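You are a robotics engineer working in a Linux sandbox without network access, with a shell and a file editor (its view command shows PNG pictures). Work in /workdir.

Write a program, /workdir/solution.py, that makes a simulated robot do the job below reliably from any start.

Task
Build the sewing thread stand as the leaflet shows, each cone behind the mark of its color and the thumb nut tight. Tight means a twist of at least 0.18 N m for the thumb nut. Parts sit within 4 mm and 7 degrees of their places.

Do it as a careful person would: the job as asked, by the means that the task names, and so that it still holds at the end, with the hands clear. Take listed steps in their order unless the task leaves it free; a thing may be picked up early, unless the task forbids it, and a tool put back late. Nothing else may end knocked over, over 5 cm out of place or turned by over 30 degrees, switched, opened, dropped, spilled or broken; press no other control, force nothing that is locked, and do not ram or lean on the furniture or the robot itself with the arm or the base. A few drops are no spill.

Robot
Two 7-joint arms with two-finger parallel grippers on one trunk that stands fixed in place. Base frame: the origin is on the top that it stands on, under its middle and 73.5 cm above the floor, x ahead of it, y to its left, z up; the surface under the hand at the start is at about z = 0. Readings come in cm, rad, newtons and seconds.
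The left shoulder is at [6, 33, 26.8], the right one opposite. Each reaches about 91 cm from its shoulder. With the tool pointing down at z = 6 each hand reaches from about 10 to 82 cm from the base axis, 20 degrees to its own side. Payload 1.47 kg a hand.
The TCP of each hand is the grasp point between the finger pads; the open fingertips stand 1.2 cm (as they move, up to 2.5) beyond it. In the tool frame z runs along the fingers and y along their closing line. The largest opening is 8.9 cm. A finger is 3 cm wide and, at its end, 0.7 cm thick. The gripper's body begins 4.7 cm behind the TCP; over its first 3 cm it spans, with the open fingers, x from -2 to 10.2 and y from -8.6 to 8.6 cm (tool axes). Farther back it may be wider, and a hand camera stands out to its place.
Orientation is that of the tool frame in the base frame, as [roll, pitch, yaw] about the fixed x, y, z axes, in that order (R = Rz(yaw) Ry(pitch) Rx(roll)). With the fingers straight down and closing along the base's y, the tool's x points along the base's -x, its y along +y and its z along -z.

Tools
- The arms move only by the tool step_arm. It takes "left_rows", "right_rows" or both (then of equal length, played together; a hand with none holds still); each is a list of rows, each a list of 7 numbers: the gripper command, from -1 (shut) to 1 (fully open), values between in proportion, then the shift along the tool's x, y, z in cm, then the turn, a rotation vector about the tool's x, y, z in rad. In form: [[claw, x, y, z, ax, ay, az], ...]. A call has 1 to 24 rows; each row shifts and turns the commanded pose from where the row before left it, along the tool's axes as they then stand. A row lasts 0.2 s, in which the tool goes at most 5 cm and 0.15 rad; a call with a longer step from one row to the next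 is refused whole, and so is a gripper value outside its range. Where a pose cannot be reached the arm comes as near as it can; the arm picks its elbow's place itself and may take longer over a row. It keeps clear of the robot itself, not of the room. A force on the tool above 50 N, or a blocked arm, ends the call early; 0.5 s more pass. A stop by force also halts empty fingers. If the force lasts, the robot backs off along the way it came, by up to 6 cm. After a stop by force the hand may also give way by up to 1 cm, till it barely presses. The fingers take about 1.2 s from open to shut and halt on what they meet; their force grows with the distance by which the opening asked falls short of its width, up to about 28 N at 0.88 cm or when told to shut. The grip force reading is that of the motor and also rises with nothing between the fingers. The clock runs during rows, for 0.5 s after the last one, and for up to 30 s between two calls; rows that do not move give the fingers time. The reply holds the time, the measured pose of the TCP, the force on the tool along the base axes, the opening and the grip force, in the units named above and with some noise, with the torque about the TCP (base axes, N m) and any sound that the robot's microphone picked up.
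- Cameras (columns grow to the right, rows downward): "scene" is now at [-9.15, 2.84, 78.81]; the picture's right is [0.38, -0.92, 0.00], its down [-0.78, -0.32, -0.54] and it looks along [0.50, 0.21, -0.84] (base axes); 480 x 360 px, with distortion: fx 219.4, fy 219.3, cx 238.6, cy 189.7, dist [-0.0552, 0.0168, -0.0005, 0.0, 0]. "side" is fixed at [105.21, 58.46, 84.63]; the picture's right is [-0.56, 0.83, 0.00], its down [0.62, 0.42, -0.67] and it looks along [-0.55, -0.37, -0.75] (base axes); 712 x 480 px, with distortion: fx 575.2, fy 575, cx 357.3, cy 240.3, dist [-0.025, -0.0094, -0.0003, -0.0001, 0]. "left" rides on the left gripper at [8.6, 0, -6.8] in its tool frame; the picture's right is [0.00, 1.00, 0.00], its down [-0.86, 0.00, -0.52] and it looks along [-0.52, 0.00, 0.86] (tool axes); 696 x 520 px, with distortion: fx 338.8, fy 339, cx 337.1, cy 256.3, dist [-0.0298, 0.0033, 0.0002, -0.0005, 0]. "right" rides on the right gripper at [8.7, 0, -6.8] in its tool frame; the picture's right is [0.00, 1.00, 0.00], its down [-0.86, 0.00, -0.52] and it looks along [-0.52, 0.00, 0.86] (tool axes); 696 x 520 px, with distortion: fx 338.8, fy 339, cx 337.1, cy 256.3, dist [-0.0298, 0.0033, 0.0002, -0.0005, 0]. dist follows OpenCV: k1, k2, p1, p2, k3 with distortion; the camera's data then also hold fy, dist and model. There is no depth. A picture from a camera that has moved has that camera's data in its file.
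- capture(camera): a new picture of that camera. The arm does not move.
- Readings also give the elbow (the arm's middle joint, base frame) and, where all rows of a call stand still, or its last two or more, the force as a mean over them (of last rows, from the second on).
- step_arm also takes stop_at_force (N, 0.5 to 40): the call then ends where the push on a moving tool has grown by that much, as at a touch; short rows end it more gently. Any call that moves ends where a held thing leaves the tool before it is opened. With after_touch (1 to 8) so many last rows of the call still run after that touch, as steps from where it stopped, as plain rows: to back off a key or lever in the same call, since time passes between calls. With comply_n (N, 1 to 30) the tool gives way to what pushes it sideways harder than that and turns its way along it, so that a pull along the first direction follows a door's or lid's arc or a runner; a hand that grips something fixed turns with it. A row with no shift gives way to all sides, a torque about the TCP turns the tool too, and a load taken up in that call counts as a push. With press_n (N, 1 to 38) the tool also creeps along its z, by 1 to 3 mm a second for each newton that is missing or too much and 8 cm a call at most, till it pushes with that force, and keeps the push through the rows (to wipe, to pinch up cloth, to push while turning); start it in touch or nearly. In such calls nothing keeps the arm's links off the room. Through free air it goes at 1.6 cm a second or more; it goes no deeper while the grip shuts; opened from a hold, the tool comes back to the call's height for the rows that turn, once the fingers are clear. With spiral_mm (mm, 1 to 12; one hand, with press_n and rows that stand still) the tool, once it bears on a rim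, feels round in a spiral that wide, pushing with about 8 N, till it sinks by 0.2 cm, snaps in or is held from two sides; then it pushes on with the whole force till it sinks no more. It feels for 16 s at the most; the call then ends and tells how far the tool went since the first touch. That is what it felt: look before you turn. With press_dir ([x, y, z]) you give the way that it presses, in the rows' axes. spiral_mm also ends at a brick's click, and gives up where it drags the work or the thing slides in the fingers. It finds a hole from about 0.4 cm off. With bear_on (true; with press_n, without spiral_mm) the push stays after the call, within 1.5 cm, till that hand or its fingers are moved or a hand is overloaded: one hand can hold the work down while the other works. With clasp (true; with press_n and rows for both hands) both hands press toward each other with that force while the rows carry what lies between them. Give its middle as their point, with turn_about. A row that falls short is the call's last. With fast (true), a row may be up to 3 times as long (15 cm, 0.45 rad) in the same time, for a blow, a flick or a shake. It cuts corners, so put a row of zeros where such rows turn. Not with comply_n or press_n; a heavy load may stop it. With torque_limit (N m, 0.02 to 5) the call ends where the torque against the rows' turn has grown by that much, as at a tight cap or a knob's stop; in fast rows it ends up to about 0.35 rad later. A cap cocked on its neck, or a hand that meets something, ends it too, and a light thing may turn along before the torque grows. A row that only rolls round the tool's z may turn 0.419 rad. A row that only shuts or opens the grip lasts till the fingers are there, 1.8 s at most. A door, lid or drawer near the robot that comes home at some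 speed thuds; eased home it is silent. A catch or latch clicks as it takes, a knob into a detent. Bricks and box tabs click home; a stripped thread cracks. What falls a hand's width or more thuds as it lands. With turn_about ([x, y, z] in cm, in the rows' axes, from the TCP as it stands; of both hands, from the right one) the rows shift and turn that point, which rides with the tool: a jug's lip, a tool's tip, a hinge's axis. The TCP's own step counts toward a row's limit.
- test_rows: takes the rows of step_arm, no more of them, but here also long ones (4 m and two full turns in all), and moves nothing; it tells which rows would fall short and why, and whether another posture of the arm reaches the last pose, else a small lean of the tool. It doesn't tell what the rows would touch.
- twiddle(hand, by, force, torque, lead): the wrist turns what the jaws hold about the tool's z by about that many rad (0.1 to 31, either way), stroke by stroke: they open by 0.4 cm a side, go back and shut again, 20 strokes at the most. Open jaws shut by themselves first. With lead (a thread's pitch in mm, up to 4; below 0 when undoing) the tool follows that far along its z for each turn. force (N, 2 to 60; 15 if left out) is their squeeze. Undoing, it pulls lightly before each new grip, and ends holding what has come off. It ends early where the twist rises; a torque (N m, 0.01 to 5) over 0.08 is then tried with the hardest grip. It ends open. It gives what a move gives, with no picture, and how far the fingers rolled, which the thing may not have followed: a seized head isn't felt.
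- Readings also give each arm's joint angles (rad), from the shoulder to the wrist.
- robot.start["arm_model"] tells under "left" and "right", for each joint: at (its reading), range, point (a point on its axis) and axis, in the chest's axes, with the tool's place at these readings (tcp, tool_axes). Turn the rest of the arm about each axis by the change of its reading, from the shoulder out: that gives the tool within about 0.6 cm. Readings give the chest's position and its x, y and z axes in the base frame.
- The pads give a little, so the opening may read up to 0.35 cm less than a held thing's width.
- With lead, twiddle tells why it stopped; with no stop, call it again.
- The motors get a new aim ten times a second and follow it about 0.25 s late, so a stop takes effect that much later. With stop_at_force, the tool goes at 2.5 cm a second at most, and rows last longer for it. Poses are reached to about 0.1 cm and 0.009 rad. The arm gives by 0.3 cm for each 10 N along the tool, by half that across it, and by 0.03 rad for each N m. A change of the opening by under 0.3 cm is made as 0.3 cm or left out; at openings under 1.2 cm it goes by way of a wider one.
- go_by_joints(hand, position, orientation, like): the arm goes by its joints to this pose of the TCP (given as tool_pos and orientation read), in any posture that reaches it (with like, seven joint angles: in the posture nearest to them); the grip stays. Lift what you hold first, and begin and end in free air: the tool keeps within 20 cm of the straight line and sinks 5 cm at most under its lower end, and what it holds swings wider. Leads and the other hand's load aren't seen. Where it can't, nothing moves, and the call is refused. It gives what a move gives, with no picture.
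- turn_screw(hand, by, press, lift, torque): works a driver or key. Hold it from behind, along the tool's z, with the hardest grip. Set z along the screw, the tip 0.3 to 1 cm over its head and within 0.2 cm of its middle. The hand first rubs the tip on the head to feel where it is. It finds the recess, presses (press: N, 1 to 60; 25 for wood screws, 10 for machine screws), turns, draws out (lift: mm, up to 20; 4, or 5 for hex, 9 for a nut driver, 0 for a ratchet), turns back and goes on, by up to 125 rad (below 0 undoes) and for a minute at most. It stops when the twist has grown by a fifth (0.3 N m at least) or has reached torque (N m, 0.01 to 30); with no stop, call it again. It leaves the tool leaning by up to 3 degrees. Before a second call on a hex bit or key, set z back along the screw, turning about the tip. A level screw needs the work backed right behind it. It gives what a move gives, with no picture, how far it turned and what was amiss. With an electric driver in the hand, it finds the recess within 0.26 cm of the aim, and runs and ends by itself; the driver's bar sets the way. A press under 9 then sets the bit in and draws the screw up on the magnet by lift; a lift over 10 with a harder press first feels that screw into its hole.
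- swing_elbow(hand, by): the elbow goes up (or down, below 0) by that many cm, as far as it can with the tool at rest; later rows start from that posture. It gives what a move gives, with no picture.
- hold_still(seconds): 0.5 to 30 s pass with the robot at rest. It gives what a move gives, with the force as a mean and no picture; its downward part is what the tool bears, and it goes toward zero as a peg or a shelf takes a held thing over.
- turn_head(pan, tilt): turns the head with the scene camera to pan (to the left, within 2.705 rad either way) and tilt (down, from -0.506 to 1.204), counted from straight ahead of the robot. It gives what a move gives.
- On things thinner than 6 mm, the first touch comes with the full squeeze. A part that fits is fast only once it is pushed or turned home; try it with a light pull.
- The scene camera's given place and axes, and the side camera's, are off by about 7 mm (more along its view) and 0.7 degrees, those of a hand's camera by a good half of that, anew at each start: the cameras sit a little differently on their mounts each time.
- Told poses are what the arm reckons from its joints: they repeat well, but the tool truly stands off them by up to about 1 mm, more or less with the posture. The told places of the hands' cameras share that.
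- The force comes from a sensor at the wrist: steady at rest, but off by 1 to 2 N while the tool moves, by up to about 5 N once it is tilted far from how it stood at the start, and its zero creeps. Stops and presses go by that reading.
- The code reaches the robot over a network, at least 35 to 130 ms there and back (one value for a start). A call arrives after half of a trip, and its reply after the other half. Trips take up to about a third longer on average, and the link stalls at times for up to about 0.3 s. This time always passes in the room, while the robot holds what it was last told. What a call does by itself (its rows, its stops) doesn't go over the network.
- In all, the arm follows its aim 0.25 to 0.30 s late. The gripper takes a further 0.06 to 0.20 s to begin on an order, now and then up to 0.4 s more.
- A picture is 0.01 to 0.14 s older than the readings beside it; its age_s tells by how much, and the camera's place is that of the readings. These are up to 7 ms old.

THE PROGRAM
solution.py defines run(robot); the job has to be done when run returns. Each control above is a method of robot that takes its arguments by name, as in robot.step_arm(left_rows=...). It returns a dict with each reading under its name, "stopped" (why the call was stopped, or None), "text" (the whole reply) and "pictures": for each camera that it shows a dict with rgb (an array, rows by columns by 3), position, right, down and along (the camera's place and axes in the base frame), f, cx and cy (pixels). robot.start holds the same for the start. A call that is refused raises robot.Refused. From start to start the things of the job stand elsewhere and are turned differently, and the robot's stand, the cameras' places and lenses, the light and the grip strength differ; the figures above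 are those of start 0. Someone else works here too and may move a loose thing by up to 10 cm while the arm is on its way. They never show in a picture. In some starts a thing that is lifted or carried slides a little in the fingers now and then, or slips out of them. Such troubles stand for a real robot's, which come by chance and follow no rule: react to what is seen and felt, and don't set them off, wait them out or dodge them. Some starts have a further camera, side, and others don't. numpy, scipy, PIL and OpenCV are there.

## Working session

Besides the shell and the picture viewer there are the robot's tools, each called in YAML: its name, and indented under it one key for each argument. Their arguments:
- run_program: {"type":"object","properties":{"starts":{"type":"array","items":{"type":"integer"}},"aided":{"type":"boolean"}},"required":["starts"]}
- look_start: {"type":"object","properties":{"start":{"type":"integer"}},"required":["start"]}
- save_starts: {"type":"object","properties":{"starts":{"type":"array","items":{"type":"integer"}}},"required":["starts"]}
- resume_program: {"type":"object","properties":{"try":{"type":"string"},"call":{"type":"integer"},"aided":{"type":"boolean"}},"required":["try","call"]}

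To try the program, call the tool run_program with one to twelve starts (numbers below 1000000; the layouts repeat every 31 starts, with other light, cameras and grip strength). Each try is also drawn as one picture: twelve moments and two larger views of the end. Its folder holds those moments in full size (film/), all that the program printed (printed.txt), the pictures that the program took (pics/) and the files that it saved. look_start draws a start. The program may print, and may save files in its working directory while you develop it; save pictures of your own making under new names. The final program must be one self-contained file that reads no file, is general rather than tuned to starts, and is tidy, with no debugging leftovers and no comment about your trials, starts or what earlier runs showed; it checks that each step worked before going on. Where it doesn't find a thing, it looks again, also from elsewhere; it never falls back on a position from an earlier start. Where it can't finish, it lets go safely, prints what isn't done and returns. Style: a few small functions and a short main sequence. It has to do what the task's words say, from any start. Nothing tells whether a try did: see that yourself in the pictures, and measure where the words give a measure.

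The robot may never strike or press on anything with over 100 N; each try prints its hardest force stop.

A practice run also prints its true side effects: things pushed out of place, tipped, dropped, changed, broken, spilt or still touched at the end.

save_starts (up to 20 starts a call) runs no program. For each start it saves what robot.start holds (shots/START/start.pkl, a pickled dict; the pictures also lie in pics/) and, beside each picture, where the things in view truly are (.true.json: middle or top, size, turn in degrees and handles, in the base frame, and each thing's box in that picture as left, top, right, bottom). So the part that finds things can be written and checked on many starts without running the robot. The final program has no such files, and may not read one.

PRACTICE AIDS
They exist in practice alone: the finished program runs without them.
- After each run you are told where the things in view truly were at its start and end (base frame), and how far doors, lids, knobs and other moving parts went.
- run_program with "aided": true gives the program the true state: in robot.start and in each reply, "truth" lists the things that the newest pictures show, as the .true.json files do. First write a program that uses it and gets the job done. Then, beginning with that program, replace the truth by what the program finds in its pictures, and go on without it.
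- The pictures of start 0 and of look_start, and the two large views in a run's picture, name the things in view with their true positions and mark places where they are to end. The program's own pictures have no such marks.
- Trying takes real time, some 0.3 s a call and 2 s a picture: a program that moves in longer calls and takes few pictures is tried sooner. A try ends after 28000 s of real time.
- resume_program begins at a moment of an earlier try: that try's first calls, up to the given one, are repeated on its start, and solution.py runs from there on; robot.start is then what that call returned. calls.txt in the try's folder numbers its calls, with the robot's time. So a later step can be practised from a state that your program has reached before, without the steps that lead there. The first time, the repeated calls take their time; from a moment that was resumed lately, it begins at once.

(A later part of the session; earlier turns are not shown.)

```bash
cd /workdir && cat src/e_arm.py src/f_plan.py
```

```text
# ----------------------------------------------------------------- the arms

FULL_GAP = 8.9


class Arm:
    """One arm: its readings, its kinematics and its moves."""

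    def __init__(self, robot, side):
        self.robot, self.side, self.state = robot, side, robot.start
        model = robot.start["arm_model"][side]
        chest = pose_from(robot.start["chest position"], robot.start["chest axes"])
        self.points = apply(chest, np.array(model["point"]))
        self.axes = model["axis"] / norm(model["axis"], axis=1, keepdims=True) @ chest[:3, :3].T
        self.model_joints, self.model_tool = np.array(model["at"]), chest @ pose_from(model["tcp"], model["tool_axes"])
        self.limits = np.array(model["range"]) + [0.06, -0.06]
        camera = robot.start["pictures"][side]
        self.mount = inv(self.pose) @ pose_from(camera["position"], [camera[k] for k in ("right", "down", "along")])
        self.opening, self.held = FULL_GAP, None

    @property
    def pose(self):
        axes = Rotation.from_euler("xyz", self.state[self.side + "_orientation"]).as_matrix()
        return pose_from(self.state[self.side + "_tool_pos"], axes.T)

    @property
    def gap(self):
        return self.state[self.side + "_finger_gap"]

    @property
    def joints(self):
        return np.array(self.state[self.side + "_joint angles"])

    def forward(self, joints):
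        """The tool's pose, and a point and the axis of each joint."""
        turns = Rotation.from_rotvec(self.axes * (joints - self.model_joints)[:, None]).as_matrix()
        moved, offset, points, axes = np.eye(3), np.zeros(3), [], []
        for point, axis, rotation in zip(self.points, self.axes, turns):
            points.append(moved @ point + offset)
            axes.append(moved @ axis)
            offset, moved = offset + moved @ (point - rotation @ point), moved @ rotation
        return pose_from(offset, moved.T) @ self.model_tool, np.array(points), np.array(axes)

    def solve(self, pose):
        """Joint angles for a pose with the elbow up, or None."""
        wrist = pose[:3, 3] - 18 * pose[:3, 2] - self.points[0]
        reach = np.clip(norm(wrist[:2]), 20, 70)
        joints = np.array([np.arctan2(wrist[1], wrist[0]) * self.axes[0, 2],
                           (reach - 45) / 28, 0, 3.4 - reach / 32, 0, 1.2, 0])
        tool, _, axes = self.forward(joints)
        joints[6] = np.arctan2(*(pose[:3, 0] @ tool[:3, [1, 0]])) * np.sign(axes[6] @ tool[:3, 2])
        ease = np.array([1, 1, 0.15, 1, 1, 1, 1])
        for _ in range(25):
            tool, points, axes = self.forward(joints)
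            error = np.r_[(pose - tool)[:3, 3] / 30, step_of(pose @ inv(tool))[3:]]
            if np.abs(error).max() < 5e-4:
                return joints
            slopes = np.r_[np.cross(axes, tool[:3, 3] - points).T / 30, axes.T] * ease
            change = ease * (slopes.T @ np.linalg.solve(slopes @ slopes.T + 1e-4 * np.eye(6), error))
            joints = np.clip(joints + change / max(1, 2 * np.abs(change).max()), *self.limits.T)
        return None

    def links(self, joints):
        """Points along the arm from the elbow to the hand."""
        tool, points, _ = self.forward(joints)
        knots = [points[3], points[4], *apply(tool, np.array([[0, 0, -25], [0, 0, -17]]))]
        return np.vstack([np.linspace(a, b, n) for a, b, n in zip(knots, knots[1:], (10, 3, 3))])

    def record(self, reply):
        """Take in a call's readings; tells why the call was stopped, if it was."""
        self.state = reply
        if self.held and self.gap < 0.4:
            name, self.held = self.held.name, None
            raise Lost(f"the {name} slipped out")
        if self.held:
            self.held.pose = self.pose @ self.in_hand
        return reply["stopped"]

    def hold(self, thing, in_hand):
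        self.held, self.in_hand = thing, in_hand
        thing.pose = self.pose @ in_hand

    def swing(self, pose, joints):
        """Go by the joints, through free air."""
        angles = Rotation.from_matrix(pose[:3, :3]).as_euler("xyz")
        try:
            stopped = self.record(self.robot.go_by_joints(
                hand=self.side, position=pose[:3, 3].tolist(), orientation=angles.tolist(), like=joints.tolist()))
        except self.robot.Refused as refusal:
            raise Setback(f"the {self.side} arm refused a move: {refusal}") from None
        if stopped:
            raise Setback(f"the {self.side} arm was stopped: {stopped}")

    def follow(self, poses, force=None):
        """Go through the poses, one to a row; tells why it stopped early, if it did."""
        rows = [[self.claw(), *step_of(inv(a) @ b).tolist()] for a, b in zip([self.pose, *poses], poses)]
        guard = {"stop_at_force": force} if force else {}
        for first in range(0, len(rows), 24):
            stopped = self.record(self.robot.step_arm(**{self.side + "_rows": rows[first:first + 24]}, **guard))
            if stopped:
                return stopped
        return None

    def slide(self, pose, pace=2.0, force=None):
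        """Go in a straight line, `pace` cm a row."""
        return self.follow(line(self.pose, pose, pace)[1:], force)

    def carry(self, joints):
        """Go gently along the way that the joints would take to these angles."""
        way = [self.forward(between)[0] for between in np.linspace(self.joints, joints, 11)]
        count = max(len(line(a, b, 0.25, 0.01)) for a, b in zip(way, way[1:])) + 1
        if self.follow([self.forward(between)[0] for between in np.linspace(self.joints, joints, count + 1)[1:]]):
            raise Setback(f"the {self.side} arm was stopped on its way")

    def claw(self):
        return float(2 * self.opening / FULL_GAP - 1)

    def grip(self, opening):
        self.opening = opening
        self.record(self.robot.step_arm(**{self.side + "_rows": [[self.claw(), 0, 0, 0, 0, 0, 0]]}))

    def look(self):
        self.record(self.robot.hold_still(seconds=0.5))
        return View(self.robot.capture(camera=self.side)["pictures"][self.side], self.pose, self.mount, self.gap)


def pose_from(position, axes):
    pose = np.eye(4)
    u, _, v = np.linalg.svd(np.transpose(axes))
    pose[:3, :3], pose[:3, 3] = u @ v, position
    return pose


def line(start, end, spacing, angle=0.08):
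    """Poses in a straight line from `start` to `end`, at most `spacing` and `angle` apart."""
    step = step_of(inv(start) @ end)
    count = int(max(norm(step[:3]) / spacing, norm(step[3:]) / angle)) + 1
    return list(start @ frame(np.linspace(0, 1, count + 1)[:, None] * step))


# ----------------------------------------------------------------- planning

def crowding(points, margins, obstacles):
    """Near 0 in free space; infinite where a point is nearer to a thing than its margin."""
    total, margins = 0.0, np.broadcast_to(margins, len(points))
    for thing in obstacles:
        local = apply(inv(thing.pose), points)
        near = thing.shape.bounds.distance(local) < 4 * margins
        room = np.min(thing.shape.distance(local[near]) / margins[near], initial=4.0)
        if room < 1:
            return np.inf
        total += room ** -2 - 1 / 16
    return total


def swept(poses, skin):
    return np.vstack([apply(pose, skin) for pose in poses])


def hand_crowding(poses, gap, obstacles):
    skin = hand_shape(round(gap, 1)).skin
    margins = np.interp(skin[:, 2], [-8, -1.5], [0.8, 0.2])
    return crowding(swept(poses, skin), np.tile(margins, len(poses)), obstacles)


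def strain(arm, pose, obstacles):
    """How awkward a pose is for the arm; infinite if it is out of reach or blocked."""
    joints = arm.solve(pose)
    if joints is None:
        return np.inf
    to_limit = np.abs(arm.limits - joints[:, None]).min(1)
    awkward = np.exp(-4 * to_limit).sum() + np.exp(-6 * abs(joints[5])) + np.exp(4 * (0.45 - joints[3]))
    return awkward + abs(joints[2]) + 0.3 * crowding(arm.links(joints), 6.0, obstacles)


def grasp_pose(grip, lean):
    """The tool's pose in the part's frame."""
    cos, sin = np.cos(np.radians(lean)), np.sin(np.radians(abs(lean)))
    past_axis = 1.1 * min(abs(lean) / 45, 1) * cos + 0.4 * sin if grip.bite is None else grip.bite - 1.5 * abs(cos)
    tips = shift(np.sign(lean) * past_axis - grip.along, 0, grip.tips + 1.5 * sin)
    return turn(z=grip.heading) @ tips @ hand_turn(0, lean) @ shift(z=-fingertip(grip.width))


def backed_off(pose):
    return shift(z=3.5) @ pose @ shift(z=-6.5)


def hovering(pose, depth, side):
    """Above and beside a place, so that the camera sees it past the held part."""
    across = pose[:3, 1]
    ahead = np.cross([0, 0, 1], across)
    return shift(*(3.5 * side * across - 4.0 * ahead + [0, 0, depth + 2.0])) @ pose


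def turns_of(thing):
    """The turns about its axis that leave a part looking the same."""
    return [turn(z=angle) for angle in range(0, 360, KINDS[thing.name].symmetry)]


def best_of(arm, options, gap, obstacles):
    """Of options (result, the tool's way), the one with most room and ease, and its cost.

    A little chance among equals lets a second try differ from the first.
    """
    costs = [hand_crowding([pose for leg in zip(way, way[1:]) for pose in line(*leg, 2.5)], gap, obstacles)
             if np.isfinite(hand_crowding(way[-1:], gap, obstacles)) else np.inf for _, way in options]
    costs = costs + RANDOM.uniform(0, 0.15, len(costs))
    best = None, np.inf
    for k in np.argsort(costs):
        cost = costs[k]
        for pose in options[k][1][::-1]:
            cost += strain(arm, pose, obstacles) / len(options[k][1]) if cost < best[1] else 0
        if cost < best[1]:
            best = options[k][0], cost
    return best


def plan_take(arm, thing, grasp, width, obstacles):
    """The turn about the part's axis with which to apply a grasp, and its cost."""
    options = []
    for heading in turns_of(thing):
        tool = thing.pose @ heading @ grasp
        options.append((heading, [backed_off(tool), tool, shift(z=3.0) @ tool, tool]))
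    return best_of(arm, options, width + 2.0, obstacles)


def plan_put(arm, thing, grasp, width, place, turns, obstacles):
    """The turn with which to put a part at `place` and the tool's pose to look from, and the cost."""
    options, depth = [], KINDS[thing.name].depth
    for heading, side in product(turns, (1, -1)):
        tool = place @ heading @ grasp
        hover, over = hovering(tool, depth, side), shift(z=depth + 1.0) @ tool
        if np.isfinite(crowding(swept(line(hover, over, 2.0) @ inv(grasp), thing.shape.skin), 0.5, obstacles)):
            options.append(((heading, hover), [hover, over, tool, backed_off(tool), tool]))
    return best_of(arm, options, width + 1.4, obstacles)


@dataclass
class Plan:
    """How a part is taken: the grip, the turn about the part's axis and the tool's pose after it."""
    grip: Grip
    heading: np.ndarray
    grasp: np.ndarray


def plan_carry(arm, thing, place, turns, obstacles):
    """A plan with which the arm can both take the thing and put it at `place`, or None."""
    best, least = None, np.inf
    others = [other for other in obstacles if other is not thing]
    ways = [(grip, grasp_pose(grip, lean)) for grip in KINDS[thing.name].grips for lean in grip.leans]
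    for rank, (grip, grasp) in enumerate(ways):
        if least < 0.25 * rank + 0.6:
            break
        heading, cost = plan_take(arm, thing, grasp, grip.width, others)
        if cost < least:
            cost += 0.25 * rank + plan_put(arm, thing, grasp, grip.width, place, turns, others)[1]
        if cost < least:
            best, least = Plan(grip, heading, grasp), cost
    return best


def carried_skin(arm):
    """Points on the hand and what it holds, in the tool frame."""
    load = [apply(arm.in_hand, arm.held.shape.skin)] if arm.held else []
    return np.vstack([hand_shape(round(arm.gap, 1)).skin[::2], *load])


def way_is_clear(arm, start, end, margin, obstacles):
    """Whether hand, load and arm pass everything when the joints go from `start` to `end`."""
    skin = carried_skin(arm)
    return all(np.isfinite(crowding(apply(arm.forward(joints)[0], skin), margin, obstacles)
                           + crowding(arm.links(joints), 5.5, obstacles))
               for joints in np.linspace(start, end, 4 + int(25 * np.abs(end - start).max()))[1:])


def plan_route(arm, goal, obstacles):
    """Stops (pose, joints) that lead up, over everything and down to `goal`."""
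    def over(pose, joints, height):
        rise = max(0, height - apply(pose, carried_skin(arm))[:, 2].min())
        outward = (pose[:3, 3] - arm.points[0])[:2]
        to_mid_reach = outward / norm(outward) * np.sign(45 - norm(outward))
        for high in (shift(*pull * to_mid_reach, rise) @ pose for pull in (0, 6, 12, 18)):
            high_joints = arm.solve(high)
            if high_joints is not None and way_is_clear(arm, joints, high_joints, 0.35, obstacles):
                return high, high_joints
        return None

    last = goal, arm.solve(goal)
    for height in (10.5, 14, 20, 27, 33)[0 if arm.held else 2:] if last[1] is not None else ():
        first, second = over(arm.pose, arm.joints, height), over(*last, height)
        if first and second and way_is_clear(arm, first[1], second[1], 1.2, obstacles):
            return [first, second, last]
    raise Setback("no clear way for the arm")


def travel(arm, goal, obstacles):
    def is_far(pose):
        return norm(step_of(inv(arm.pose) @ pose) * [1, 1, 1, 20, 20, 20]) > 1.0

    for pose, joints in plan_route(arm, goal, [thing for thing in obstacles if thing is not arm.held]):
        if arm.held and is_far(pose):
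            arm.carry(joints)
        if is_far(pose):
            arm.swing(pose, joints)
```

```bash
cd /workdir && cat src/g_bench.py src/h_handle.py
```

```text
# ---------------------------------------------------------------- the bench

# The camera's places for a survey: x, y, z, and the hand's heading and lean.
SURVEY = [(50, 17, 40, 90, 18), (28, 20, 39, 80, 15), (22, 15, 38, 0, 18), (26, 17, 37, -80, 20),
          (50, 18, 36, -90, 35), (72, 17, 37, -70, 25), (76, 12, 37, 0, 24), (73, 19, 37, 60, 20),
          (50, 15, 37, 0, 25)]
COUNTS = {"cone": 3, "guide": 1, "mast": 1, "holder": 3, "nut": 1, "spindle": 3}


class Bench:
    """What is known of the things on the bench."""

    def __init__(self, robot):
        self.arm, self.other_arm = Arm(robot, "left"), Arm(robot, "right")
        bases = [self.arm.points[0], self.other_arm.points[0], np.zeros(3)]
        self.fixed = [Thing("table", TABLE, np.eye(4))] + [Thing("pillar", PILLAR, shift(*p[:2])) for p in bases]
        self.leaflet = self.board = self.foot = None
        self.loose, self.fitted, self.steps, self.taken_from = [], {}, [], None

    @property
    def things(self):
        found = [self.leaflet, self.board, self.foot, *self.fitted.values(), *self.loose]
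        return self.fixed + [thing for thing in found if thing]

    def around(self, thing):
        return [other for other in self.things if other is not thing]

    def move_foot(self, pose):
        for thing in self.fitted.values():
            thing.pose = pose @ inv(self.foot.pose) @ thing.pose
        self.foot.pose = pose


def park(arm):
    """Lift an idle arm and draw it back to its own side."""
    high = shift(z=max(0, 40 - arm.pose[2, 3])) @ arm.pose
    aside = high.copy()
    aside[:3, 3] = 30, arm.points[0, 1], 42
    for pose in (high, aside):
        if arm.slide(pose, pace=4.0):
            raise Setback(f"the {arm.side} arm could not be parked")


def views_from(bench, poses):
    views = []
    for pose in poses:
        try:
            travel(bench.arm, pose, bench.things)
        except Lost:
            raise
        except Setback:
            continue
        views.append(bench.arm.look())
    if not views:
        raise Setback("no place to look from")
    return views


def survey(bench):
    """Look the bench over, from slightly other places each time, and list what is on it."""
    arm = bench.arm
    if not arm.held:
        arm.grip(FULL_GAP)
    places = SURVEY + RANDOM.uniform(-1, 1, (len(SURVEY), 5)) * [2, 2, 1, 10, 3]
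    views = views_from(bench, [shift(x, y, z) @ hand_turn(heading, lean) @ shift(*-arm.mount[:3, 3])
                               for x, y, z, heading, lean in places])
    if not bench.foot:
        calibrate_on_foot(bench, views, first_sight_of_foot(views))
    list_things(bench, views)
    return views


def first_sight_of_foot(views):
    """The foot's pose from single views, which need not yet agree."""
    for view in views:
        for foot in find("foot", 1, [view], []):
            if len(view.visible_edges(FOOT, foot.pose)) > 0.7 * len(FOOT.rows):
                return foot.pose
    raise Setback("the foot was not found")


def calibrate_on_foot(bench, views, guess):
    """Correct the camera's mount so that all views agree on the foot."""
    sights = [(view, locate(FOOT, [view], guess, (0.7, 0.7, 0.7, 0.02, 0.02, 0.02))) for view in views
              if len(view.visible_edges(FOOT, guess)) > 0.5 * len(FOOT.rows)]
    sights = [(view, pose) for view, pose in sights if support(FOOT, pose, [view]) > 0.55]
    if len(sights) < 3:
        raise Setback("the foot was seen too seldom")
    mount, pose = calibrate(*zip(*sights))
    for view in views:
        view.mount = mount
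    if np.mean([support(FOOT, pose, [view]) > 0.5 for view, _ in sights]) < 0.7:
        raise Setback("the views of the foot do not agree")
    bench.arm.mount, bench.foot = mount, Thing("foot", FOOT, pose)


def list_things(bench, views):
    for name in ("leaflet", "board"):
        found = find(name, 1, views, [])
        if not found and not getattr(bench, name):
            raise Setback(f"the {name} was not found")
        setattr(bench, name, found[0] if found else getattr(bench, name))
    if not follow_foot(bench, views):
        for foot in find("foot", 1, views, [bench.leaflet]):
            bench.move_foot(foot.pose)
    for step in reversed(list(bench.fitted)):
        if is_gone(bench, step, views):
            bench.loose.append(bench.fitted.pop(step))
    before, bench.loose = bench.loose, [bench.arm.held] if bench.arm.held else []
    for name, count in COUNTS.items():
        count -= sum(thing.name == name for thing in bench.things)
        guesses = [thing.pose for thing in before if thing.name == name]
        bench.loose += find(name, count, views, bench.things, guesses) if count else []
    cones = [thing for thing in bench.things if thing.name == "cone" and thing is not bench.arm.held]
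    thread = np.vstack([rod(1.5, 1.3, 2.0, 5.0).outline(height, 0.4)[0] for height in (0, 0.5, 1)])
    samples = [colours_at(views, cone.pose, thread, bench.around(cone)) for cone in cones]
    for cone, colour in zip(cones, name_colours(samples)):
        cone.colour = colour


def follow_foot(bench, views):
    """Correct the foot's pose, if it is still about where it was."""
    others = bench.around(bench.foot)
    pose = locate(FOOT, views, bench.foot.pose, (0.25, 0.25, 0.04, 0.002, 0.002, 0.015), others)
    found = support(FOOT, pose, views, others) > 0.5
    if found:
        bench.move_foot(pose)
    return found


def round_the_foot(bench, distance):
    """Poses of the tool from which its camera sees the foot from all sides."""
    centre = shift(*(bench.foot.pose @ shift(0, -1.5, PLATE_TOP))[:3, 3])
    back = shift(*-(bench.arm.mount @ shift(z=distance))[:3, 3] - [0, 0, 2])
    return [centre @ hand_turn(heading, lean) @ back for heading, lean in
            ((100, -5), (70, 45), (0, -5), (-10, 50), (-100, -5), (-70, 45))]


def get_ready(bench):
    """Survey the bench and calibrate the camera from close by; gives the marks' colours."""
    park(bench.other_arm)
    bench.foot = None
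    views = survey(bench)
    views += views_from(bench, round_the_foot(bench, 21))
    calibrate_on_foot(bench, views, bench.foot.pose)
    for thing in bench.loose:
        slack = np.array(SEARCHES[thing.name].slack) / 2
        thing.pose = locate(thing.shape, views, thing.pose, slack, bench.around(thing))
    spots = [np.array([[x + dx, MARK_Y, PLATE_TOP] for dx in (-0.7, 0, 0.7)]) for x in BOSSES]
    return name_colours([colours_at(views, bench.foot.pose, points) for points in spots])


# ------------------------------------------------------ taking and putting

def sight(bench, view, thing, slack):
    """Correct a thing's pose from a close view; tells whether it is there."""
    others = bench.around(thing)
    slack = np.array(slack) * [1, 1, 1, 1, 1, KINDS[thing.name].symmetry == 180]
    pose = locate(thing.shape, [view], thing.pose, slack, others)
    found = support(thing.shape, pose, [view], others) > 0.8 * SEARCHES[thing.name].least
    if found:
        thing.pose = pose
    return found


def reach_for(bench, thing, grasp, width):
    """Bring the open fingers round a thing, looking at it before and on arrival."""
    arm = bench.arm
    arm.grip(width + 2.0)
    travel(arm, backed_off(thing.pose @ grasp), bench.things)
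    if not sight(bench, arm.look(), thing, (0.25, 0.25, 0.12, 0.02, 0.02, 0.02)):
        raise Lost(f"the {thing.name} is no longer where it was")
    goal = thing.pose @ grasp
    if arm.slide(goal, pace=0.5, force=8) or norm((arm.pose - goal)[:3, 3]) > 0.4:
        raise Setback(f"the hand did not get to the {thing.name}")
    if not sight(bench, arm.look(), thing, (0.12, 0.12, 0.08, 0.01, 0.01, 0.02)):
        raise Lost(f"the {thing.name} is not between the fingers")


def take(bench, thing, plan):
    arm = bench.arm
    thing.pose = bench.taken_from = thing.pose @ plan.heading
    reach_for(bench, thing, plan.grasp, plan.grip.width)
    if plan.grip.bite is not None and plan.grip.bite < 0.3:
        arm.slide(shift(z=-0.5) @ arm.pose, pace=0.1, force=3)
    arm.grip(0)
    if abs(arm.gap - plan.grip.width) > 0.45:
        raise Setback(f"the fingers did not close on the {thing.name}")
    arm.hold(thing, between_pads(inv(arm.pose) @ thing.pose, inv(plan.grasp)))
    lift_clear(bench)


def between_pads(seen, planned):
    """Flat pads keep of a part's offset from the planned grasp only what lies in their plane."""
    return frame(step_of(seen @ inv(planned)) * [1, 0, 1, 0, 1, 0]) @ planned


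def lift_clear(bench):
    """Lift the held part straight up till it is clear of everything."""
    arm, thing = bench.arm, bench.arm.held
    for rise in np.arange(1.0, 12.0):
        if np.isfinite(crowding(apply(shift(z=rise) @ thing.pose, thing.shape.skin), 1.0, bench.around(thing))):
            break
    if arm.slide(shift(z=rise + 0.5) @ arm.pose, pace=0.6, force=15):
        raise Setback(f"the {thing.name} did not come up")


def check_grip(bench, view):
    """Measure how the part now sits in the fingers; it may have slid."""
    arm, thing = bench.arm, bench.arm.held
    others, pads = bench.around(thing), arm.pose @ shift(z=fingertip(arm.gap) - 0.8)
    fits = []
    for slack, doubt in (((0.04, 0.02, 0.04, 0.004, 0.008, 0.004), 0.0),
                         ((0.2, 0.03, 0.3, 0.005, 0.06, 0.005), 0.08),
                         ((0.5, 0.03, 0.8, 0.005, 0.2, 0.005), 0.12)):
        pose = locate(thing.shape, [view], thing.pose, slack, others, pads)
        fits.append((support(thing.shape, pose, [view], others) - doubt, pose))
    quality, pose = max(fits, key=lambda fit: fit[0])
    if quality < 0.7 * SEARCHES[thing.name].least:
        raise Setback(f"the {thing.name} is not seen in the hand")
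    arm.hold(thing, inv(arm.pose) @ pose)


def centre_on(arm, pose):
    """Bring the held part to a pose, its underside as exactly as the arm can."""
    if arm.slide(pose @ inv(arm.in_hand), pace=0.5, force=6):
        raise Setback(f"the {arm.held.name} bumped into something")
    for _ in range(3):
        error = (pose - arm.held.pose)[:2, 3]
        if norm(error) < 0.04:
            break
        arm.slide(shift(*0.7 * error) @ arm.pose)


def height_over(arm, pose):
    return (arm.held.pose - pose)[2, 3]


def lower_to(arm, pose, pace, force):
    """Lower the held part till it touches; tells how far it stays above `pose`."""
    arm.slide(shift(*(pose - arm.held.pose)[:3, 3] - [0, 0, 0.35]) @ arm.pose, pace, force)
    return height_over(arm, pose)


def let_go(arm):
    """Open the fingers and draw the hand back."""
    arm.held = None
    arm.grip(min(FULL_GAP, arm.gap + 1.4))
    if arm.slide(backed_off(arm.pose), pace=0.5, force=10):
        raise Setback("the hand caught on something")


def hover_by(bench, place, turns):
    """Carry the held part to beside a place; gives the turn to put it there with."""
    arm, thing = bench.arm, bench.arm.held
    plan, _ = plan_put(arm, thing, inv(arm.in_hand), arm.gap, place, turns, bench.around(thing))
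    if plan is None:
        raise Setback(f"no way to put the {thing.name} down")
    heading, hover = plan
    travel(arm, hover, bench.things)
    return heading


def set_down(bench, spot, turns):
    arm = bench.arm
    place = spot @ hover_by(bench, spot, turns)
    check_grip(bench, arm.look())
    centre_on(arm, shift(z=KINDS[arm.held.name].depth + 1.0) @ place)
    lower_to(arm, place, 0.25, 4)
    let_go(arm)


def free_spots(bench, thing, away_from):
    """Places on the board for a thing: roomy and near ones first."""
    spots = [bench.board.pose @ shift(x, y, BOARD_TOP) for x in range(-30, 31, 3) for y in range(-8, 9, 2)]
    points = np.array([spot[:3, 3] for spot in spots])
    room = np.min([other.shape.distance(apply(inv(other.pose), points + [0, 0, 9 if other is bench.board else 0.7]))
                   for other in bench.around(thing) if other.name != "table"], 0)
    merit = room.clip(None, 8) + 0.3 * norm(points - away_from.pose[:3, 3], axis=1).clip(None, 14) \
        - 0.05 * norm(points - thing.pose[:3, 3], axis=1)
    return [spots[k] for k in np.argsort(-merit) if room[k] > 3.5]


def set_aside(bench, thing, away_from):
    """Stand a thing on a free spot of the board."""
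    for tilt, spot in product(KINDS[thing.name].drop_tilts, free_spots(bench, thing, away_from)[:7:3]):
        turns = [heading @ resting(thing.shape, turn(y=tilt)) for heading in turns_of(thing)]
        plan = plan_carry(bench.arm, thing, spot, turns, bench.things)
        if plan:
            take(bench, thing, plan)
            return set_down(bench, spot, turns)
    raise Setback(f"the {thing.name} cannot be reached")
```

```bash
cd /workdir && cat src/i_steps.py src/z_debug.py; ls dev runs
```

```text
# -------------------------------------------------------------------- steps

THREAD_PITCH, TIGHT = 1.25, 0.25
HOPS = [np.zeros(6)] * 2 + [np.array([r * np.sin(a), r * np.cos(a), 0, 0, 0, 0.025 * np.sin(3 * a)])
                            for r, n in ((0.13, 6), (0.26, 10)) for a in np.arange(n) * 2.4]


@dataclass(eq=False)
class Step:
    """A part of the stand and its place on the foot, or on the part of an earlier step."""
    name: str
    place: np.ndarray
    onto: "Step" = None
    colour: str = ""

    def __str__(self):
        return f"{self.colour} {self.name}".strip()


def leaflet_steps(marks):
    """The parts in the leaflet's order; of three alike, the middle one first."""
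    mast = Step("mast", shift(0, SOCKET_Y, PLATE_TOP))
    spindles = {marks[k]: Step("spindle", shift(BOSSES[k], 0, PLATE_TOP)) for k in (1, 0, 2)}
    holders = [Step("holder", shift(z=1.4), spindle) for spindle in spindles.values()]
    cones = [Step("cone", shift(z=1.9), spindle, colour) for colour, spindle in spindles.items()]
    guide = Step("guide", shift(z=SADDLE_FLOOR), mast)
    return [mast, *spindles.values(), *holders, *cones, guide, Step("nut", shift(z=1.5), guide)]


def place_of(bench, step, above=0.0):
    """The part's pose at its place, or on its way there; mast and spindles stand loose and may lean."""
    base = bench.fitted.get(step.onto, bench.foot)
    return upright(base.pose @ step.place @ shift(z=above), bench.foot.pose)


def is_seated(bench, step, pose):
    place = place_of(bench, step)
    offset = (inv(place) @ pose)[:3, 3]
    screwed_down = 0.7 * (step.name == "nut")
    return norm(offset[:2]) < 0.35 and -0.35 - screwed_down < offset[2] < 0.35 and tilt_between(pose, place) < 7


def is_gone(bench, step, views):
    """Whether the views show that a fitted part is no longer in its place."""
    thing = bench.fitted[step]
    others = bench.around(thing)
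    if not is_in_sight(thing.shape, thing.pose, views, others):
        return False
    pose = locate(thing.shape, views, thing.pose, (0.1, 0.1, 0.1, 0.02, 0.02, 0), others)
    return support(thing.shape, pose, views, others) < 0.5 * SEARCHES[thing.name].least \
        or not is_seated(bench, step, pose)


def choose(bench, step):
    """A loose part for this step and a plan to take it; what is in the way is set aside first."""
    place = place_of(bench, step)
    for _ in range(4):
        parts = [thing for thing in bench.loose if (thing.name, thing.colour) == (step.name, step.colour)]
        if not parts:
            raise Lost(f"no {step} was found")
        for part in sorted(parts, key=lambda thing: norm((thing.pose - place)[:3, 3])):
            plan = plan_carry(bench.arm, part, place, turns_of(part), bench.things)
            if plan:
                return part, plan
        make_room(bench, part, place)
        survey(bench)
    raise Setback(f"the {step} cannot be reached")


def make_room(bench, part, place):
    """Set aside a neighbour that is in the hand's way, or else the part itself."""
    movable = [thing for thing in bench.loose if KINDS[thing.name].drop_tilts and thing is not part]
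    for neighbour in sorted(movable, key=lambda thing: norm(middle(thing) - middle(part)))[:2]:
        if plan_carry(bench.arm, part, place, turns_of(part), bench.around(neighbour)):
            return set_aside(bench, neighbour, part)
    return set_aside(bench, part, part)


def take_aim(bench, step):
    """Look at the held part and at what it goes on; tells whether that was seen."""
    view, post = bench.arm.look(), bench.fitted.get(step.onto)
    check_grip(bench, view)
    foot_seen = step.name not in ("guide", "nut") and follow_foot(bench, [view])
    if not post:
        return foot_seen
    wobble = (0.1, 0.1, 0.05, 0.01, 0.01, 0.03) if post.name == "guide" else (0.04, 0.04, 0.01, 0.025, 0.025, 0.05)
    return sight(bench, view, post, wobble)


def seat(bench, step, heading):
    """Thread the held part in and lower it home; where it lands on a rim, look again and hop aside."""
    arm, kind = bench.arm, KINDS[step.name]
    centre_on(arm, place_of(bench, step, kind.depth + 1.0) @ heading)
    for hop in HOPS:
        entry = place_of(bench, step, kind.depth) @ heading @ frame(hop)
        place = place_of(bench, step) @ heading @ frame(hop / 2)
        if height_over(arm, entry) > -0.24:
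            centre_on(arm, shift(z=0.35) @ entry)
            lower_to(arm, shift(z=-0.4) @ entry, 0.12, 4)
        else:
            centre_on(arm, shift(z=height_over(arm, place)) @ place)
        if height_over(arm, entry) < -0.24 and lower_to(arm, place, 0.25, 6) < kind.play:
            return
        arm.slide(shift(z=0.45) @ arm.pose)
        take_aim(bench, step)
    raise Setback(f"the {step} did not go in")


def fit(bench, step):
    """Fit a part to the stand and see that it sits in its place."""
    arm = bench.arm
    if arm.held and (arm.held.name, arm.held.colour) != (step.name, step.colour):
        set_down(bench, bench.taken_from, turns_of(arm.held))
    if not arm.held:
        take(bench, *choose(bench, step))
    thing = arm.held
    heading = hover_by(bench, place_of(bench, step), turns_of(thing))
    if not take_aim(bench, step):
        raise Lost(f"the place of the {step} is not seen")
    seat(bench, step, heading)
    let_go(arm)
    if not (sight(bench, arm.look(), thing, (0.1, 0.1, 0.1, 0.04, 0.04, 0.03)) and is_seated(bench, step, thing.pose)):
        raise Lost(f"the {step} does not sit in its place")
    bench.loose.remove(thing)
    bench.fitted[step] = thing


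def tighten(bench, step):
    """Turn the thumb nut down till it is tight on the guide arm."""
    arm, nut, grip = bench.arm, bench.fitted[step], KINDS["nut"].grips[0]
    nut.pose, grasp = upright(nut.pose, bench.foot.pose), grasp_pose(grip, 0)
    heading, _ = plan_take(arm, nut, grasp, grip.width, bench.around(nut))
    if heading is None:
        raise Setback("the thumb nut cannot be reached from above")
    reach_for(bench, nut, heading @ grasp, grip.width)
    arm.slide(upright(nut.pose, bench.foot.pose) @ heading @ grasp, pace=0.3, force=8)
    for _ in range(4):
        arm.record(arm.robot.twiddle(hand=arm.side, by=31, lead=THREAD_PITCH, torque=TIGHT))
        if "rose to the torque" in arm.state["text"]:
            break
    else:
        raise Setback("the thumb nut does not get tight")
    let_go(arm)
    if not sight(bench, arm.look(), nut, (0.15, 0.15, 0.6, 0.02, 0.02, 0)):
        raise Lost("the thumb nut is not seen on the stand")
    if (inv(bench.fitted[step.onto].pose) @ nut.pose)[2, 3] > GUIDE.height + 0.35:
        raise Setback("the thumb nut is not down on the guide arm")


def inspect(bench):
    """Look the finished stand over."""
    views = views_from(bench, round_the_foot(bench, 36)[::2])
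    if not follow_foot(bench, views) or any(is_gone(bench, step, views) for step in bench.fitted):
        raise Lost("a part has left its place")


def build(bench):
    """Do what is still to do, in the leaflet's order."""
    if not bench.steps:
        bench.steps = leaflet_steps(get_ready(bench))
    for step in bench.steps:
        if step not in bench.fitted:
            fit(bench, step)
    tighten(bench, bench.steps[-1])
    inspect(bench)


def recover(bench, setback):
    """After a setback: get the hand clear and, where needed, look everything over again."""
    arm = bench.arm
    if arm.held:
        lift_clear(bench)
    elif np.isinf(hand_crowding([arm.pose], FULL_GAP, bench.things)):
        let_go(arm)
    if bench.steps and (isinstance(setback, Lost) or not arm.held):
        survey(bench)


def give_up(bench):
    """Put down what the hand holds, get it clear and say what is not done."""
    try:
        if bench.arm.held:
            set_down(bench, bench.taken_from, turns_of(bench.arm.held))
        bench.arm.slide(shift(z=8) @ bench.arm.pose, pace=0.5, force=10)
    except Setback as setback:
        print(f"The hand is not clear: {setback}.")
    missing = [f"the {step} is not fitted" for step in bench.steps if step not in bench.fitted]
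    print("Not done:", "; ".join(missing + ["the stand is not known to be tight and whole."]))


def run(robot):
    bench, setback = Bench(robot), None
    for _ in range(MOST_SETBACKS):
        try:
            if setback:
                recover(bench, setback)
            build(bench)
            print("The thread stand is built and its thumb nut is tight.")
            return
        except Setback as error:
            setback = error
            print(f"Setback: {error}.")
    give_up(bench)


MOST_SETBACKS = 8


# ======== debug layer (dev builds only)
import pickle as _pk, time as _tm, builtins as _bi, traceback as _tb, re as _re
np.set_printoptions(precision=2, suppress=True, linewidth=200)
_log = open("log.txt", "w"); _S = {"n": 0, "truth": [], "calls": 0, "bench": None, "short": []}
def _p(*a):
    b = _S["bench"]; _bi.print("[%d %.0fs]" % (_S["calls"], b.arm.state["time_s"] if b else 0), *a, file=_log, flush=True)
def print(*a):
    _p("PRINT", *a); _bi.print("[%d]" % _S["calls"], *a)
class _Rob:
    def __init__(s, r): s.r = r; s.start = r.start; s.Refused = r.Refused
    def __getattr__(s, k):
        def f(**kw):
            _S["calls"] += 1
            o = getattr(s.r, k)(**kw)
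            if "truth" in o and k == "capture": _S["truth"] = o["truth"]
            ex = [l for l in o["text"].split("\n") if not _re.match(r"(time_s|left_|right_|chest|head|left joints|right joints)", l) and l.strip() and k != "capture" and not l.startswith("truth")]
            if o.get("stopped") or k == "twiddle" or any("sound" in l or "heard" in l for l in ex): _p("   ", k, "F", o.get("left_ft_force"), "gap", o.get("left_finger_gap"), "|".join(ex)[:400])
            return o
        return f
def _true(t):
    key = {"cone": "mini", "board": "parts board"}.get(t.name, t.name); c = middle(t)
    if t.name == "foot": c = (t.pose @ shift(0, -2.07, 1.8))[:3, 3]
    T = [x for x in _S["truth"] if key in x["name"]]
    if not T: return ""
    x = min(T, key=lambda x: norm(c - x["centre"])); return "err(mm) %s tilt %.1f/%s" % (((c - x["centre"]) * 10).round(1), tilt_between(t.pose, np.eye(4)), x["tilt"])
_look = Arm.look
def _l(self):
    cap = {}
    global View
    V0 = View
    def V(p, *a): cap["p"] = p; return V0(p, *a)
    View = V
    try: v = _look(self)
    finally: View = V0
    _S["n"] += 1; v.n = _S["n"]; p = dict(cap["p"]); p["rgb"] = cv2.imencode(".png", p["rgb"])[1]
    b = _S["bench"]
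    _pk.dump(dict(p=p, tool=v.tool, mount=v.mount, gap=self.gap, truth=_S["truth"], held=self.held and b.things.index(self.held), things=[(t.name, t.pose, t.colour) for t in b.things]), open("v%03d.pkl" % v.n, "wb"))
    return v
Arm.look = _l
def _wrap(name, after=None, before=None):
    f = globals()[name]
    def g(*a, **k):
        if before: before(*a, **k)
        t0 = _tm.process_time(); r = f(*a, **k)
        if after: after(r, *a, **k)
        if _tm.process_time() - t0 > 15 and name in ("find", "plan_carry"): _p("slow", name, _tm.process_time() - t0)
        return r
    globals()[name] = g
_sup = support
def support(*a, **k):
    _S["sup"] = _sup(*a, **k); return _S["sup"]
def _b(bench, view, thing, *a): _S["was"] = thing.pose
_wrap("sight", lambda r, bench, view, thing, *a: _p("  sight v%d" % view.n, thing.name, r, "sup %.2f" % _S["sup"], "moved", step_of(inv(_S["was"]) @ thing.pose) * [10, 10, 10, 57, 57, 57], _true(thing)), _b)
_wrap("follow_foot", lambda r, bench, views: _p("  foot v%d" % views[0].n, r, "sup %.2f" % _S["sup"], "moved", step_of(inv(_S["was"]) @ bench.foot.pose) * [10, 10, 10, 57, 57, 57], _true(bench.foot)), lambda bench, views: _S.update(was=bench.foot.pose))
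_wrap("find", lambda r, name, count, views, known, *a: _p("  find", name, count, [(t.pose[:3, 3].round(1).tolist(), round(tilt_between(t.pose, np.eye(4))), round(_sup(t.shape, t.pose, views, known), 2)) for t in r]))
_wrap("calibrate_on_foot", lambda r, bench, views, g: _p("  calib", step_of(bench.arm.mount).round(3).tolist(), _true(bench.foot), np.array([_sup(FOOT, bench.foot.pose, [v]) for v in views])))
_wrap("lower_to", lambda r, arm, *a: _p("  lower %.2f" % r, "F", arm.state[arm.side + "_ft_force"], "gap", arm.gap))
_wrap("centre_on", lambda r, arm, pose: _p("  centre", (pose - arm.held.pose)[:3, 3] * 10, _S["calls"] - _S["c0"]), lambda arm, pose: _S.update(c0=_S["calls"]))
_wrap("take", lambda r, bench, *a: _p("  taken gap", bench.arm.gap), lambda bench, t, p: _p("TAKE left", t.name, t.colour, t.pose[:3, 3], "tilt %.0f lean %.0f head %.0f" % (tilt_between(t.pose, np.eye(4)), np.degrees(np.arctan2(p.grasp[2, 0], -p.grasp[2, 2])), np.degrees(np.arctan2(*(t.pose @ p.heading @ p.grasp)[[1, 0], 0])))))
_wrap("hover_by", None, lambda bench, place, turns: _p("PUT", bench.arm.held.name, place[:3, 3]))
_wrap("check_grip", lambda r, bench, view: _p("  grip v%d" % view.n, "sup %.2f" % _sup(bench.arm.held.shape, bench.arm.held.pose, [view], bench.around(bench.arm.held)), "moved", step_of(inv(_S["was"]) @ bench.arm.held.pose) * [10, 10, 10, 57, 57, 57], _true(bench.arm.held)), lambda bench, view: _S.update(was=bench.arm.held.pose))
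_wrap("is_gone", lambda r, bench, step, views: r and _p("  GONE", step, _S["sup"]))
_ca = Arm.carry
def _c(self, joints):
    _ca(self, joints); e = step_of(inv(self.pose) @ self.forward(joints)[0])
    if norm(e[:3]) > .6 or np.abs(self.joints - joints).max() > .4: _p("   carry off", e, self.joints - joints)
Arm.carry = _c
_sw = Arm.swing
def _s(self, pose, joints):
    try: _sw(self, pose, joints)
    except Setback as e: _p("   swing failed", pose[:3, 3], joints, e); raise
    e = step_of(inv(self.pose) @ pose)
    if norm(e[:3]) > .3 or np.abs(self.joints - joints).max() > .25: _p("   swing off", e, self.joints - joints)
Arm.swing = _s
_B = Bench.__init__
def _bi_(self, robot): _B(self, robot); _S["bench"] = self
Bench.__init__ = _bi_
_run = run
def run(robot):
    try: _run(_Rob(robot))
    except Exception: _p(_tb.format_exc()); _bi.print(_tb.format_exc()[-600:])
    _p("END cpu %.0f" % _tm.process_time())
dev:
ba.py
cal.pkl
cam.py
col.py
dims.py
dims2.py
e1.py
e2.py
e3.py
e4.py
e5.py
e6.py
e7.py
e8.py
kin.py
lg.sh
m0.pkl
off.py
t1.py
t2.py
t3.py
t4.py
t5.py
t6.py
v.py
x_lib.py
z.py

runs:
003_start0
004_start0
005_start0
006_start0
007_start0
008_start7
009_start7
010_start7
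011_start0
011_start1
011_start11
011_start15
011_start22
011_start24
011_start26
011_start28
011_start3
011_start30
011_start4
011_start6
012_start0
012_start4
012_start6
012_start7
013_start0
013_start11
013_start15
013_start16
013_start20
013_start4
013_start6
013_start7
```

```bash
cd /workdir && cat dev/off.py dev/v.py dev/z.py dev/lg.sh dev/t6.py dev/t2.py dev/t3.py; ls runs/013_start0 | head -30
```

```text
import sys,glob,pickle,time,os
exec(''.join(open(f).read() for f in sorted(glob.glob('/workdir/src/[a-y]_*.py'))),globals())
np.set_printoptions(precision=2,suppress=True,linewidth=220)
def tool_of(st,h='left'):
    T=np.eye(4);T[:3,:3]=Rotation.from_euler('xyz',st[h+'_orientation']).as_matrix();T[:3,3]=st[h+'_tool_pos'];return T
def cam_of(p):
    T=np.eye(4);T[:3,:3]=Rotation.from_matrix(np.array([p['right'],p['down'],p['along']]).T).as_matrix();T[:3,3]=p['position'];return T
def load(f,mount=None):
    p=pickle.load(open(f,'rb'))
    if 'left_orientation' not in p['st']:
        m=frame([8.63,0,-6.75,-.4265,-.4243,1.5297]); t=shift(.01,.1,.03)@cam_of(p)@inv(m); return View(p,t,m if mount is None else mount,8.88)
    t=tool_of(p['st'])
    return View(p,t,inv(t)@cam_of(p) if mount is None else mount,p['st']['left_finger_gap'])
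def draw(v,things,k=1,others=True,crop=None):
    im=v.rgb.clip(0,255).astype(np.uint8)[:,:,::-1].copy(); o=np.zeros(2)
    if crop is not None:
        c=v.project(np.eye(4),np.array([crop[0]],float))[0]; r=crop[1]; o=np.rint(c-r)
        im=cv2.warpAffine(im,np.array([[1,0,-o[0]],[0,1,-o[1]]],float),(2*r,2*r))
    im=cv2.resize(im,None,fx=k,fy=k,interpolation=cv2.INTER_CUBIC)
    for t in things:
        w=v.visible_edges(t.shape,t.pose,[x for x in things if x is not t and x.name not in('board','leaflet')] if others else [])
        px,n=v.trace(t.shape,t.pose,w); c=v.closeness(t.shape,t.pose,w,1.5)>0
        for p,ok in zip(px,c): cv2.circle(im,tuple(np.rint(((p-o+.5)*k-.5)*16).astype(int)),16 if k>1.5 else 10,(0,255,0) if ok else (255,0,255),-1,cv2.LINE_AA,4)
    return im
sys.path.insert(0,'/workdir')
from mont import mont
SH=dict(table=TABLE,pillar=PILLAR,leaflet=LEAFLET,board=BOARD,foot=FOOT,**{k:SEARCHES[k].shape for k in KINDS})
def vload(run,n):
    d=pickle.load(open('/workdir/runs/%s/v%03d.pkl'%(run,n),'rb')); p=dict(d['p']); p['rgb']=cv2.imdecode(p['rgb'],1)
    v=View(p,d['tool'],d['mount'],d['gap']); v.things=[Thing(a,SH[a],b,c) for a,b,c in d['things']]; v.truth=d['truth']; v.held=d['held']; v.n=n
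    return v
# v.py [raw] cols run:n,n,.. run:n..
exec(open('/workdir/dev/off.py').read())
a=sys.argv[1:]; raw=a[0]=='raw'; a=a[raw:]; cols=int(a[0]); ims=[]
for s in a[1:]:
    run,ns=s.split(':')
    for n in ns.split(','):
        v=vload(run,int(n)); im=draw(v,[] if raw else v.things[4:]); cv2.putText(im,run+' v'+n,(5,15),0,.5,(0,0,255),1); ims.append(im)
while len(ims)%cols: ims.append(0*ims[0])
cv2.imwrite('/workdir/pics/v.png',np.vstack([np.hstack(ims[i:i+cols]) for i in range(0,len(ims),cols)]))
# z.py run:n:name[:r] ... zoomed crops
exec(open('/workdir/dev/off.py').read())
ims=[]
for s in sys.argv[1:]:
    run,n,name,*r=s.split(':'); r=int(r[0]) if r else 110
    v=vload(run,int(n)); t=min([t for t in v.things if t.name==name],key=lambda t:norm(middle(t)-v.tool[:3,3]))
    others=[x for x in v.things if x is not t]
    t.pose=locate(t.shape,[v],t.pose,(.2,.2,.2,.02,.02,0 if KINDS[name].round else .02),others)
    print(s,support(t.shape,t.pose,[v],others),step_of(t.pose))
    ims.append(np.vstack([cv2.resize(draw(v,th,4,crop=(middle(t),r)),(660,660)) for th in ([],[t])]))
cv2.imwrite('/workdir/pics/z.png',np.hstack(ims))
#!/bin/sh
# lg.sh run from to
awk -v a=${2:-0} -v b=${3:-99999} '{n=substr($1,2)+0; if(n>=a&&n<=b) print}' runs/$1/log.txt | grep -v "force on the tool changed" | sed 's/np.float64//g; s/  */ /g' | cut -c1-${4:-170}
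exec(open('/workdir/dev/off.py').read())
import types
for s in range(40):
    st=pickle.load(open(f'shots/{s}/start.pkl','rb')); b=Bench(types.SimpleNamespace(start=st)); a=b.arm
    x,y,z,h,l=SURVEY[0]; g=shift(x,y,z)@hand_turn(h,l)@shift(*-a.mount[:3,3])
    try: r=plan_route(a,g,b.things); ok='ok'
    except Setback as e: ok='FAIL'
    print(s,ok,a.pose[:3,3],a.joints,a.solve(a.pose),'R',b.other_arm.pose[:3,3]) if ok!='ok' or s<2 else 0
exec(open('/workdir/dev/off.py').read())
import types
for d in [f'runs/011_start{s}' for s in sys.argv[1].split(',')]:
    T=pickle.load(open(d+'/truth.pkl','rb')); t0=time.time()
    V=[load(d+'/v%d.pkl'%i) for i in range(7)]
    for v in V: v.mount=V[0].mount
    b=Bench(types.SimpleNamespace(start=pickle.load(open('shots/'+d[14:]+'/start.pkl','rb'))))
    calibrate_on_foot(b,V,first_sight_of_foot(V)); list_things(b,V); o=''
    for t in b.things[4:]:
        tt=[x for x in T if {'cone':'mini','board':'parts board'}.get(t.name,t.name) in x['name'] and t.colour in x['name']]
        e=min([norm((middle(t)-x['centre'])[:2]) for x in tt] or [0]); o+=' %s%.2f%s'%(t.name[0],support(t.shape,t.pose,V,b.around(t)),'' if e<.3 or t.name in('foot','leaflet') else '(%.1f)'%e)
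    print(d[9:],len(b.loose),o,'%.0fs'%(time.time()-t0),flush=True)
exec(open('/workdir/dev/off.py').read())
from lay import things as truth
import types
def world(s):
    T=truth(s); st=pickle.load(open(f'shots/{s}/start.pkl','rb')); g=lambda n:[t for t in T if n in t['name']]
    b=[t for t in g('parts board')][0]; by=(b['yaw']+90)%180-90; B=shift(*b['centre'][:2])@turn(z=by)
    f=g('foot')[0]; fy={6:-104,8:177,11:-71,15:-96,28:-136,29:104}.get(s%31,by); F=shift(*f['centre'][:2],.9)@turn(z=fy)@shift(y=2.07)
    l=(g('leaflet') or [dict(centre=[51,-8.4],yaw=179)])[0]; L=shift(*l['centre'][:2])@turn(z=(l['yaw']+90)%180+90)@shift(y=-9.65,z=.3)@turn(x=LEAFLET_SLOPE)
    W=[Thing('table',TABLE,np.eye(4)),Thing('board',BOARD,B),Thing('foot',FOOT,F),Thing('leaflet',LEAFLET,L)]+[Thing('pillar',PILLAR,shift(x,y)) for x,y in((6,33),(6,-33),(0,0))]
    for n,k in (('mast','mast'),('spindle','spindle'),('holder','holder'),('mini','cone'),('guide','guide'),('nut','nut')):
        for t in g(n):
            sh=SH[k]; R=turn(z=by)
            if t['tilt']>5:
                c=(inv(B)@[*t['centre'],1])[:2]; a=(0 if c[0]>0 else 180) if abs(c[0])-38>abs(c[1])-11.75 else (90 if c[1]>0 else -90); R=turn(z=by+a)@turn(y=t['tilt'])
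            W.append(Thing(k,sh,shift(*t['centre'])@R@shift(z=-sh.height/2),t['name'].split()[0]))
    r=types.SimpleNamespace(start=st)
    return W,Arm(r,'left'),Arm(r,'right'),F
if __name__=='__main__':
  for s in eval(sys.argv[1]):
    W,A,Rr,F=world(s); t0=time.time(); o=''
    for k,places in (('mast',[shift(0,-6,1.4)]),('spindle',[shift(x,0,1.4) for x in(0,8.5,-8.5)]),('holder',[shift(x,0,2.8) for x in(0,8.5,-8.5)]),('cone',[shift(x,0,3.3) for x in(0,8.5,-8.5)]),('guide',[shift(0,-6,14.9)]),('nut',[shift(0,-6,16.4)])):
        P=[t for t in W if t.name==k]
        if k=='cone': P.sort(key=lambda t:['yellow','red','blue'].index(t.colour))
        if k=='spindle': P.sort(key=lambda t:-t.pose[0,3])
        o+=' '+k[0].upper()
        for t,p in zip(P,places):
            g=plan_carry(A,t,F@p,turns_of(t),W)
            if g is None: o+=' NONE(%.0f,%.0f)'%tuple(t.pose[:2,3])
            else: o+=' %d'%round(np.degrees(np.arctan2(g.grasp[2,0],-g.grasp[2,2])))
            t.pose=F@p
    print(s,o,'%.0fs'%(time.time()-t0),flush=True)
calls.txt
film
film.png
log.txt
pics
printed.txt
solution.py
v001.pkl
v002.pkl
v003.pkl
v004.pkl
v005.pkl
v006.pkl
v007.pkl
v008.pkl
v009.pkl
v010.pkl
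v011.pkl
v012.pkl
v013.pkl
v014.pkl
v015.pkl
v016.pkl
v017.pkl
v018.pkl
v019.pkl
v020.pkl
v021.pkl
v022.pkl
v023.pkl
```

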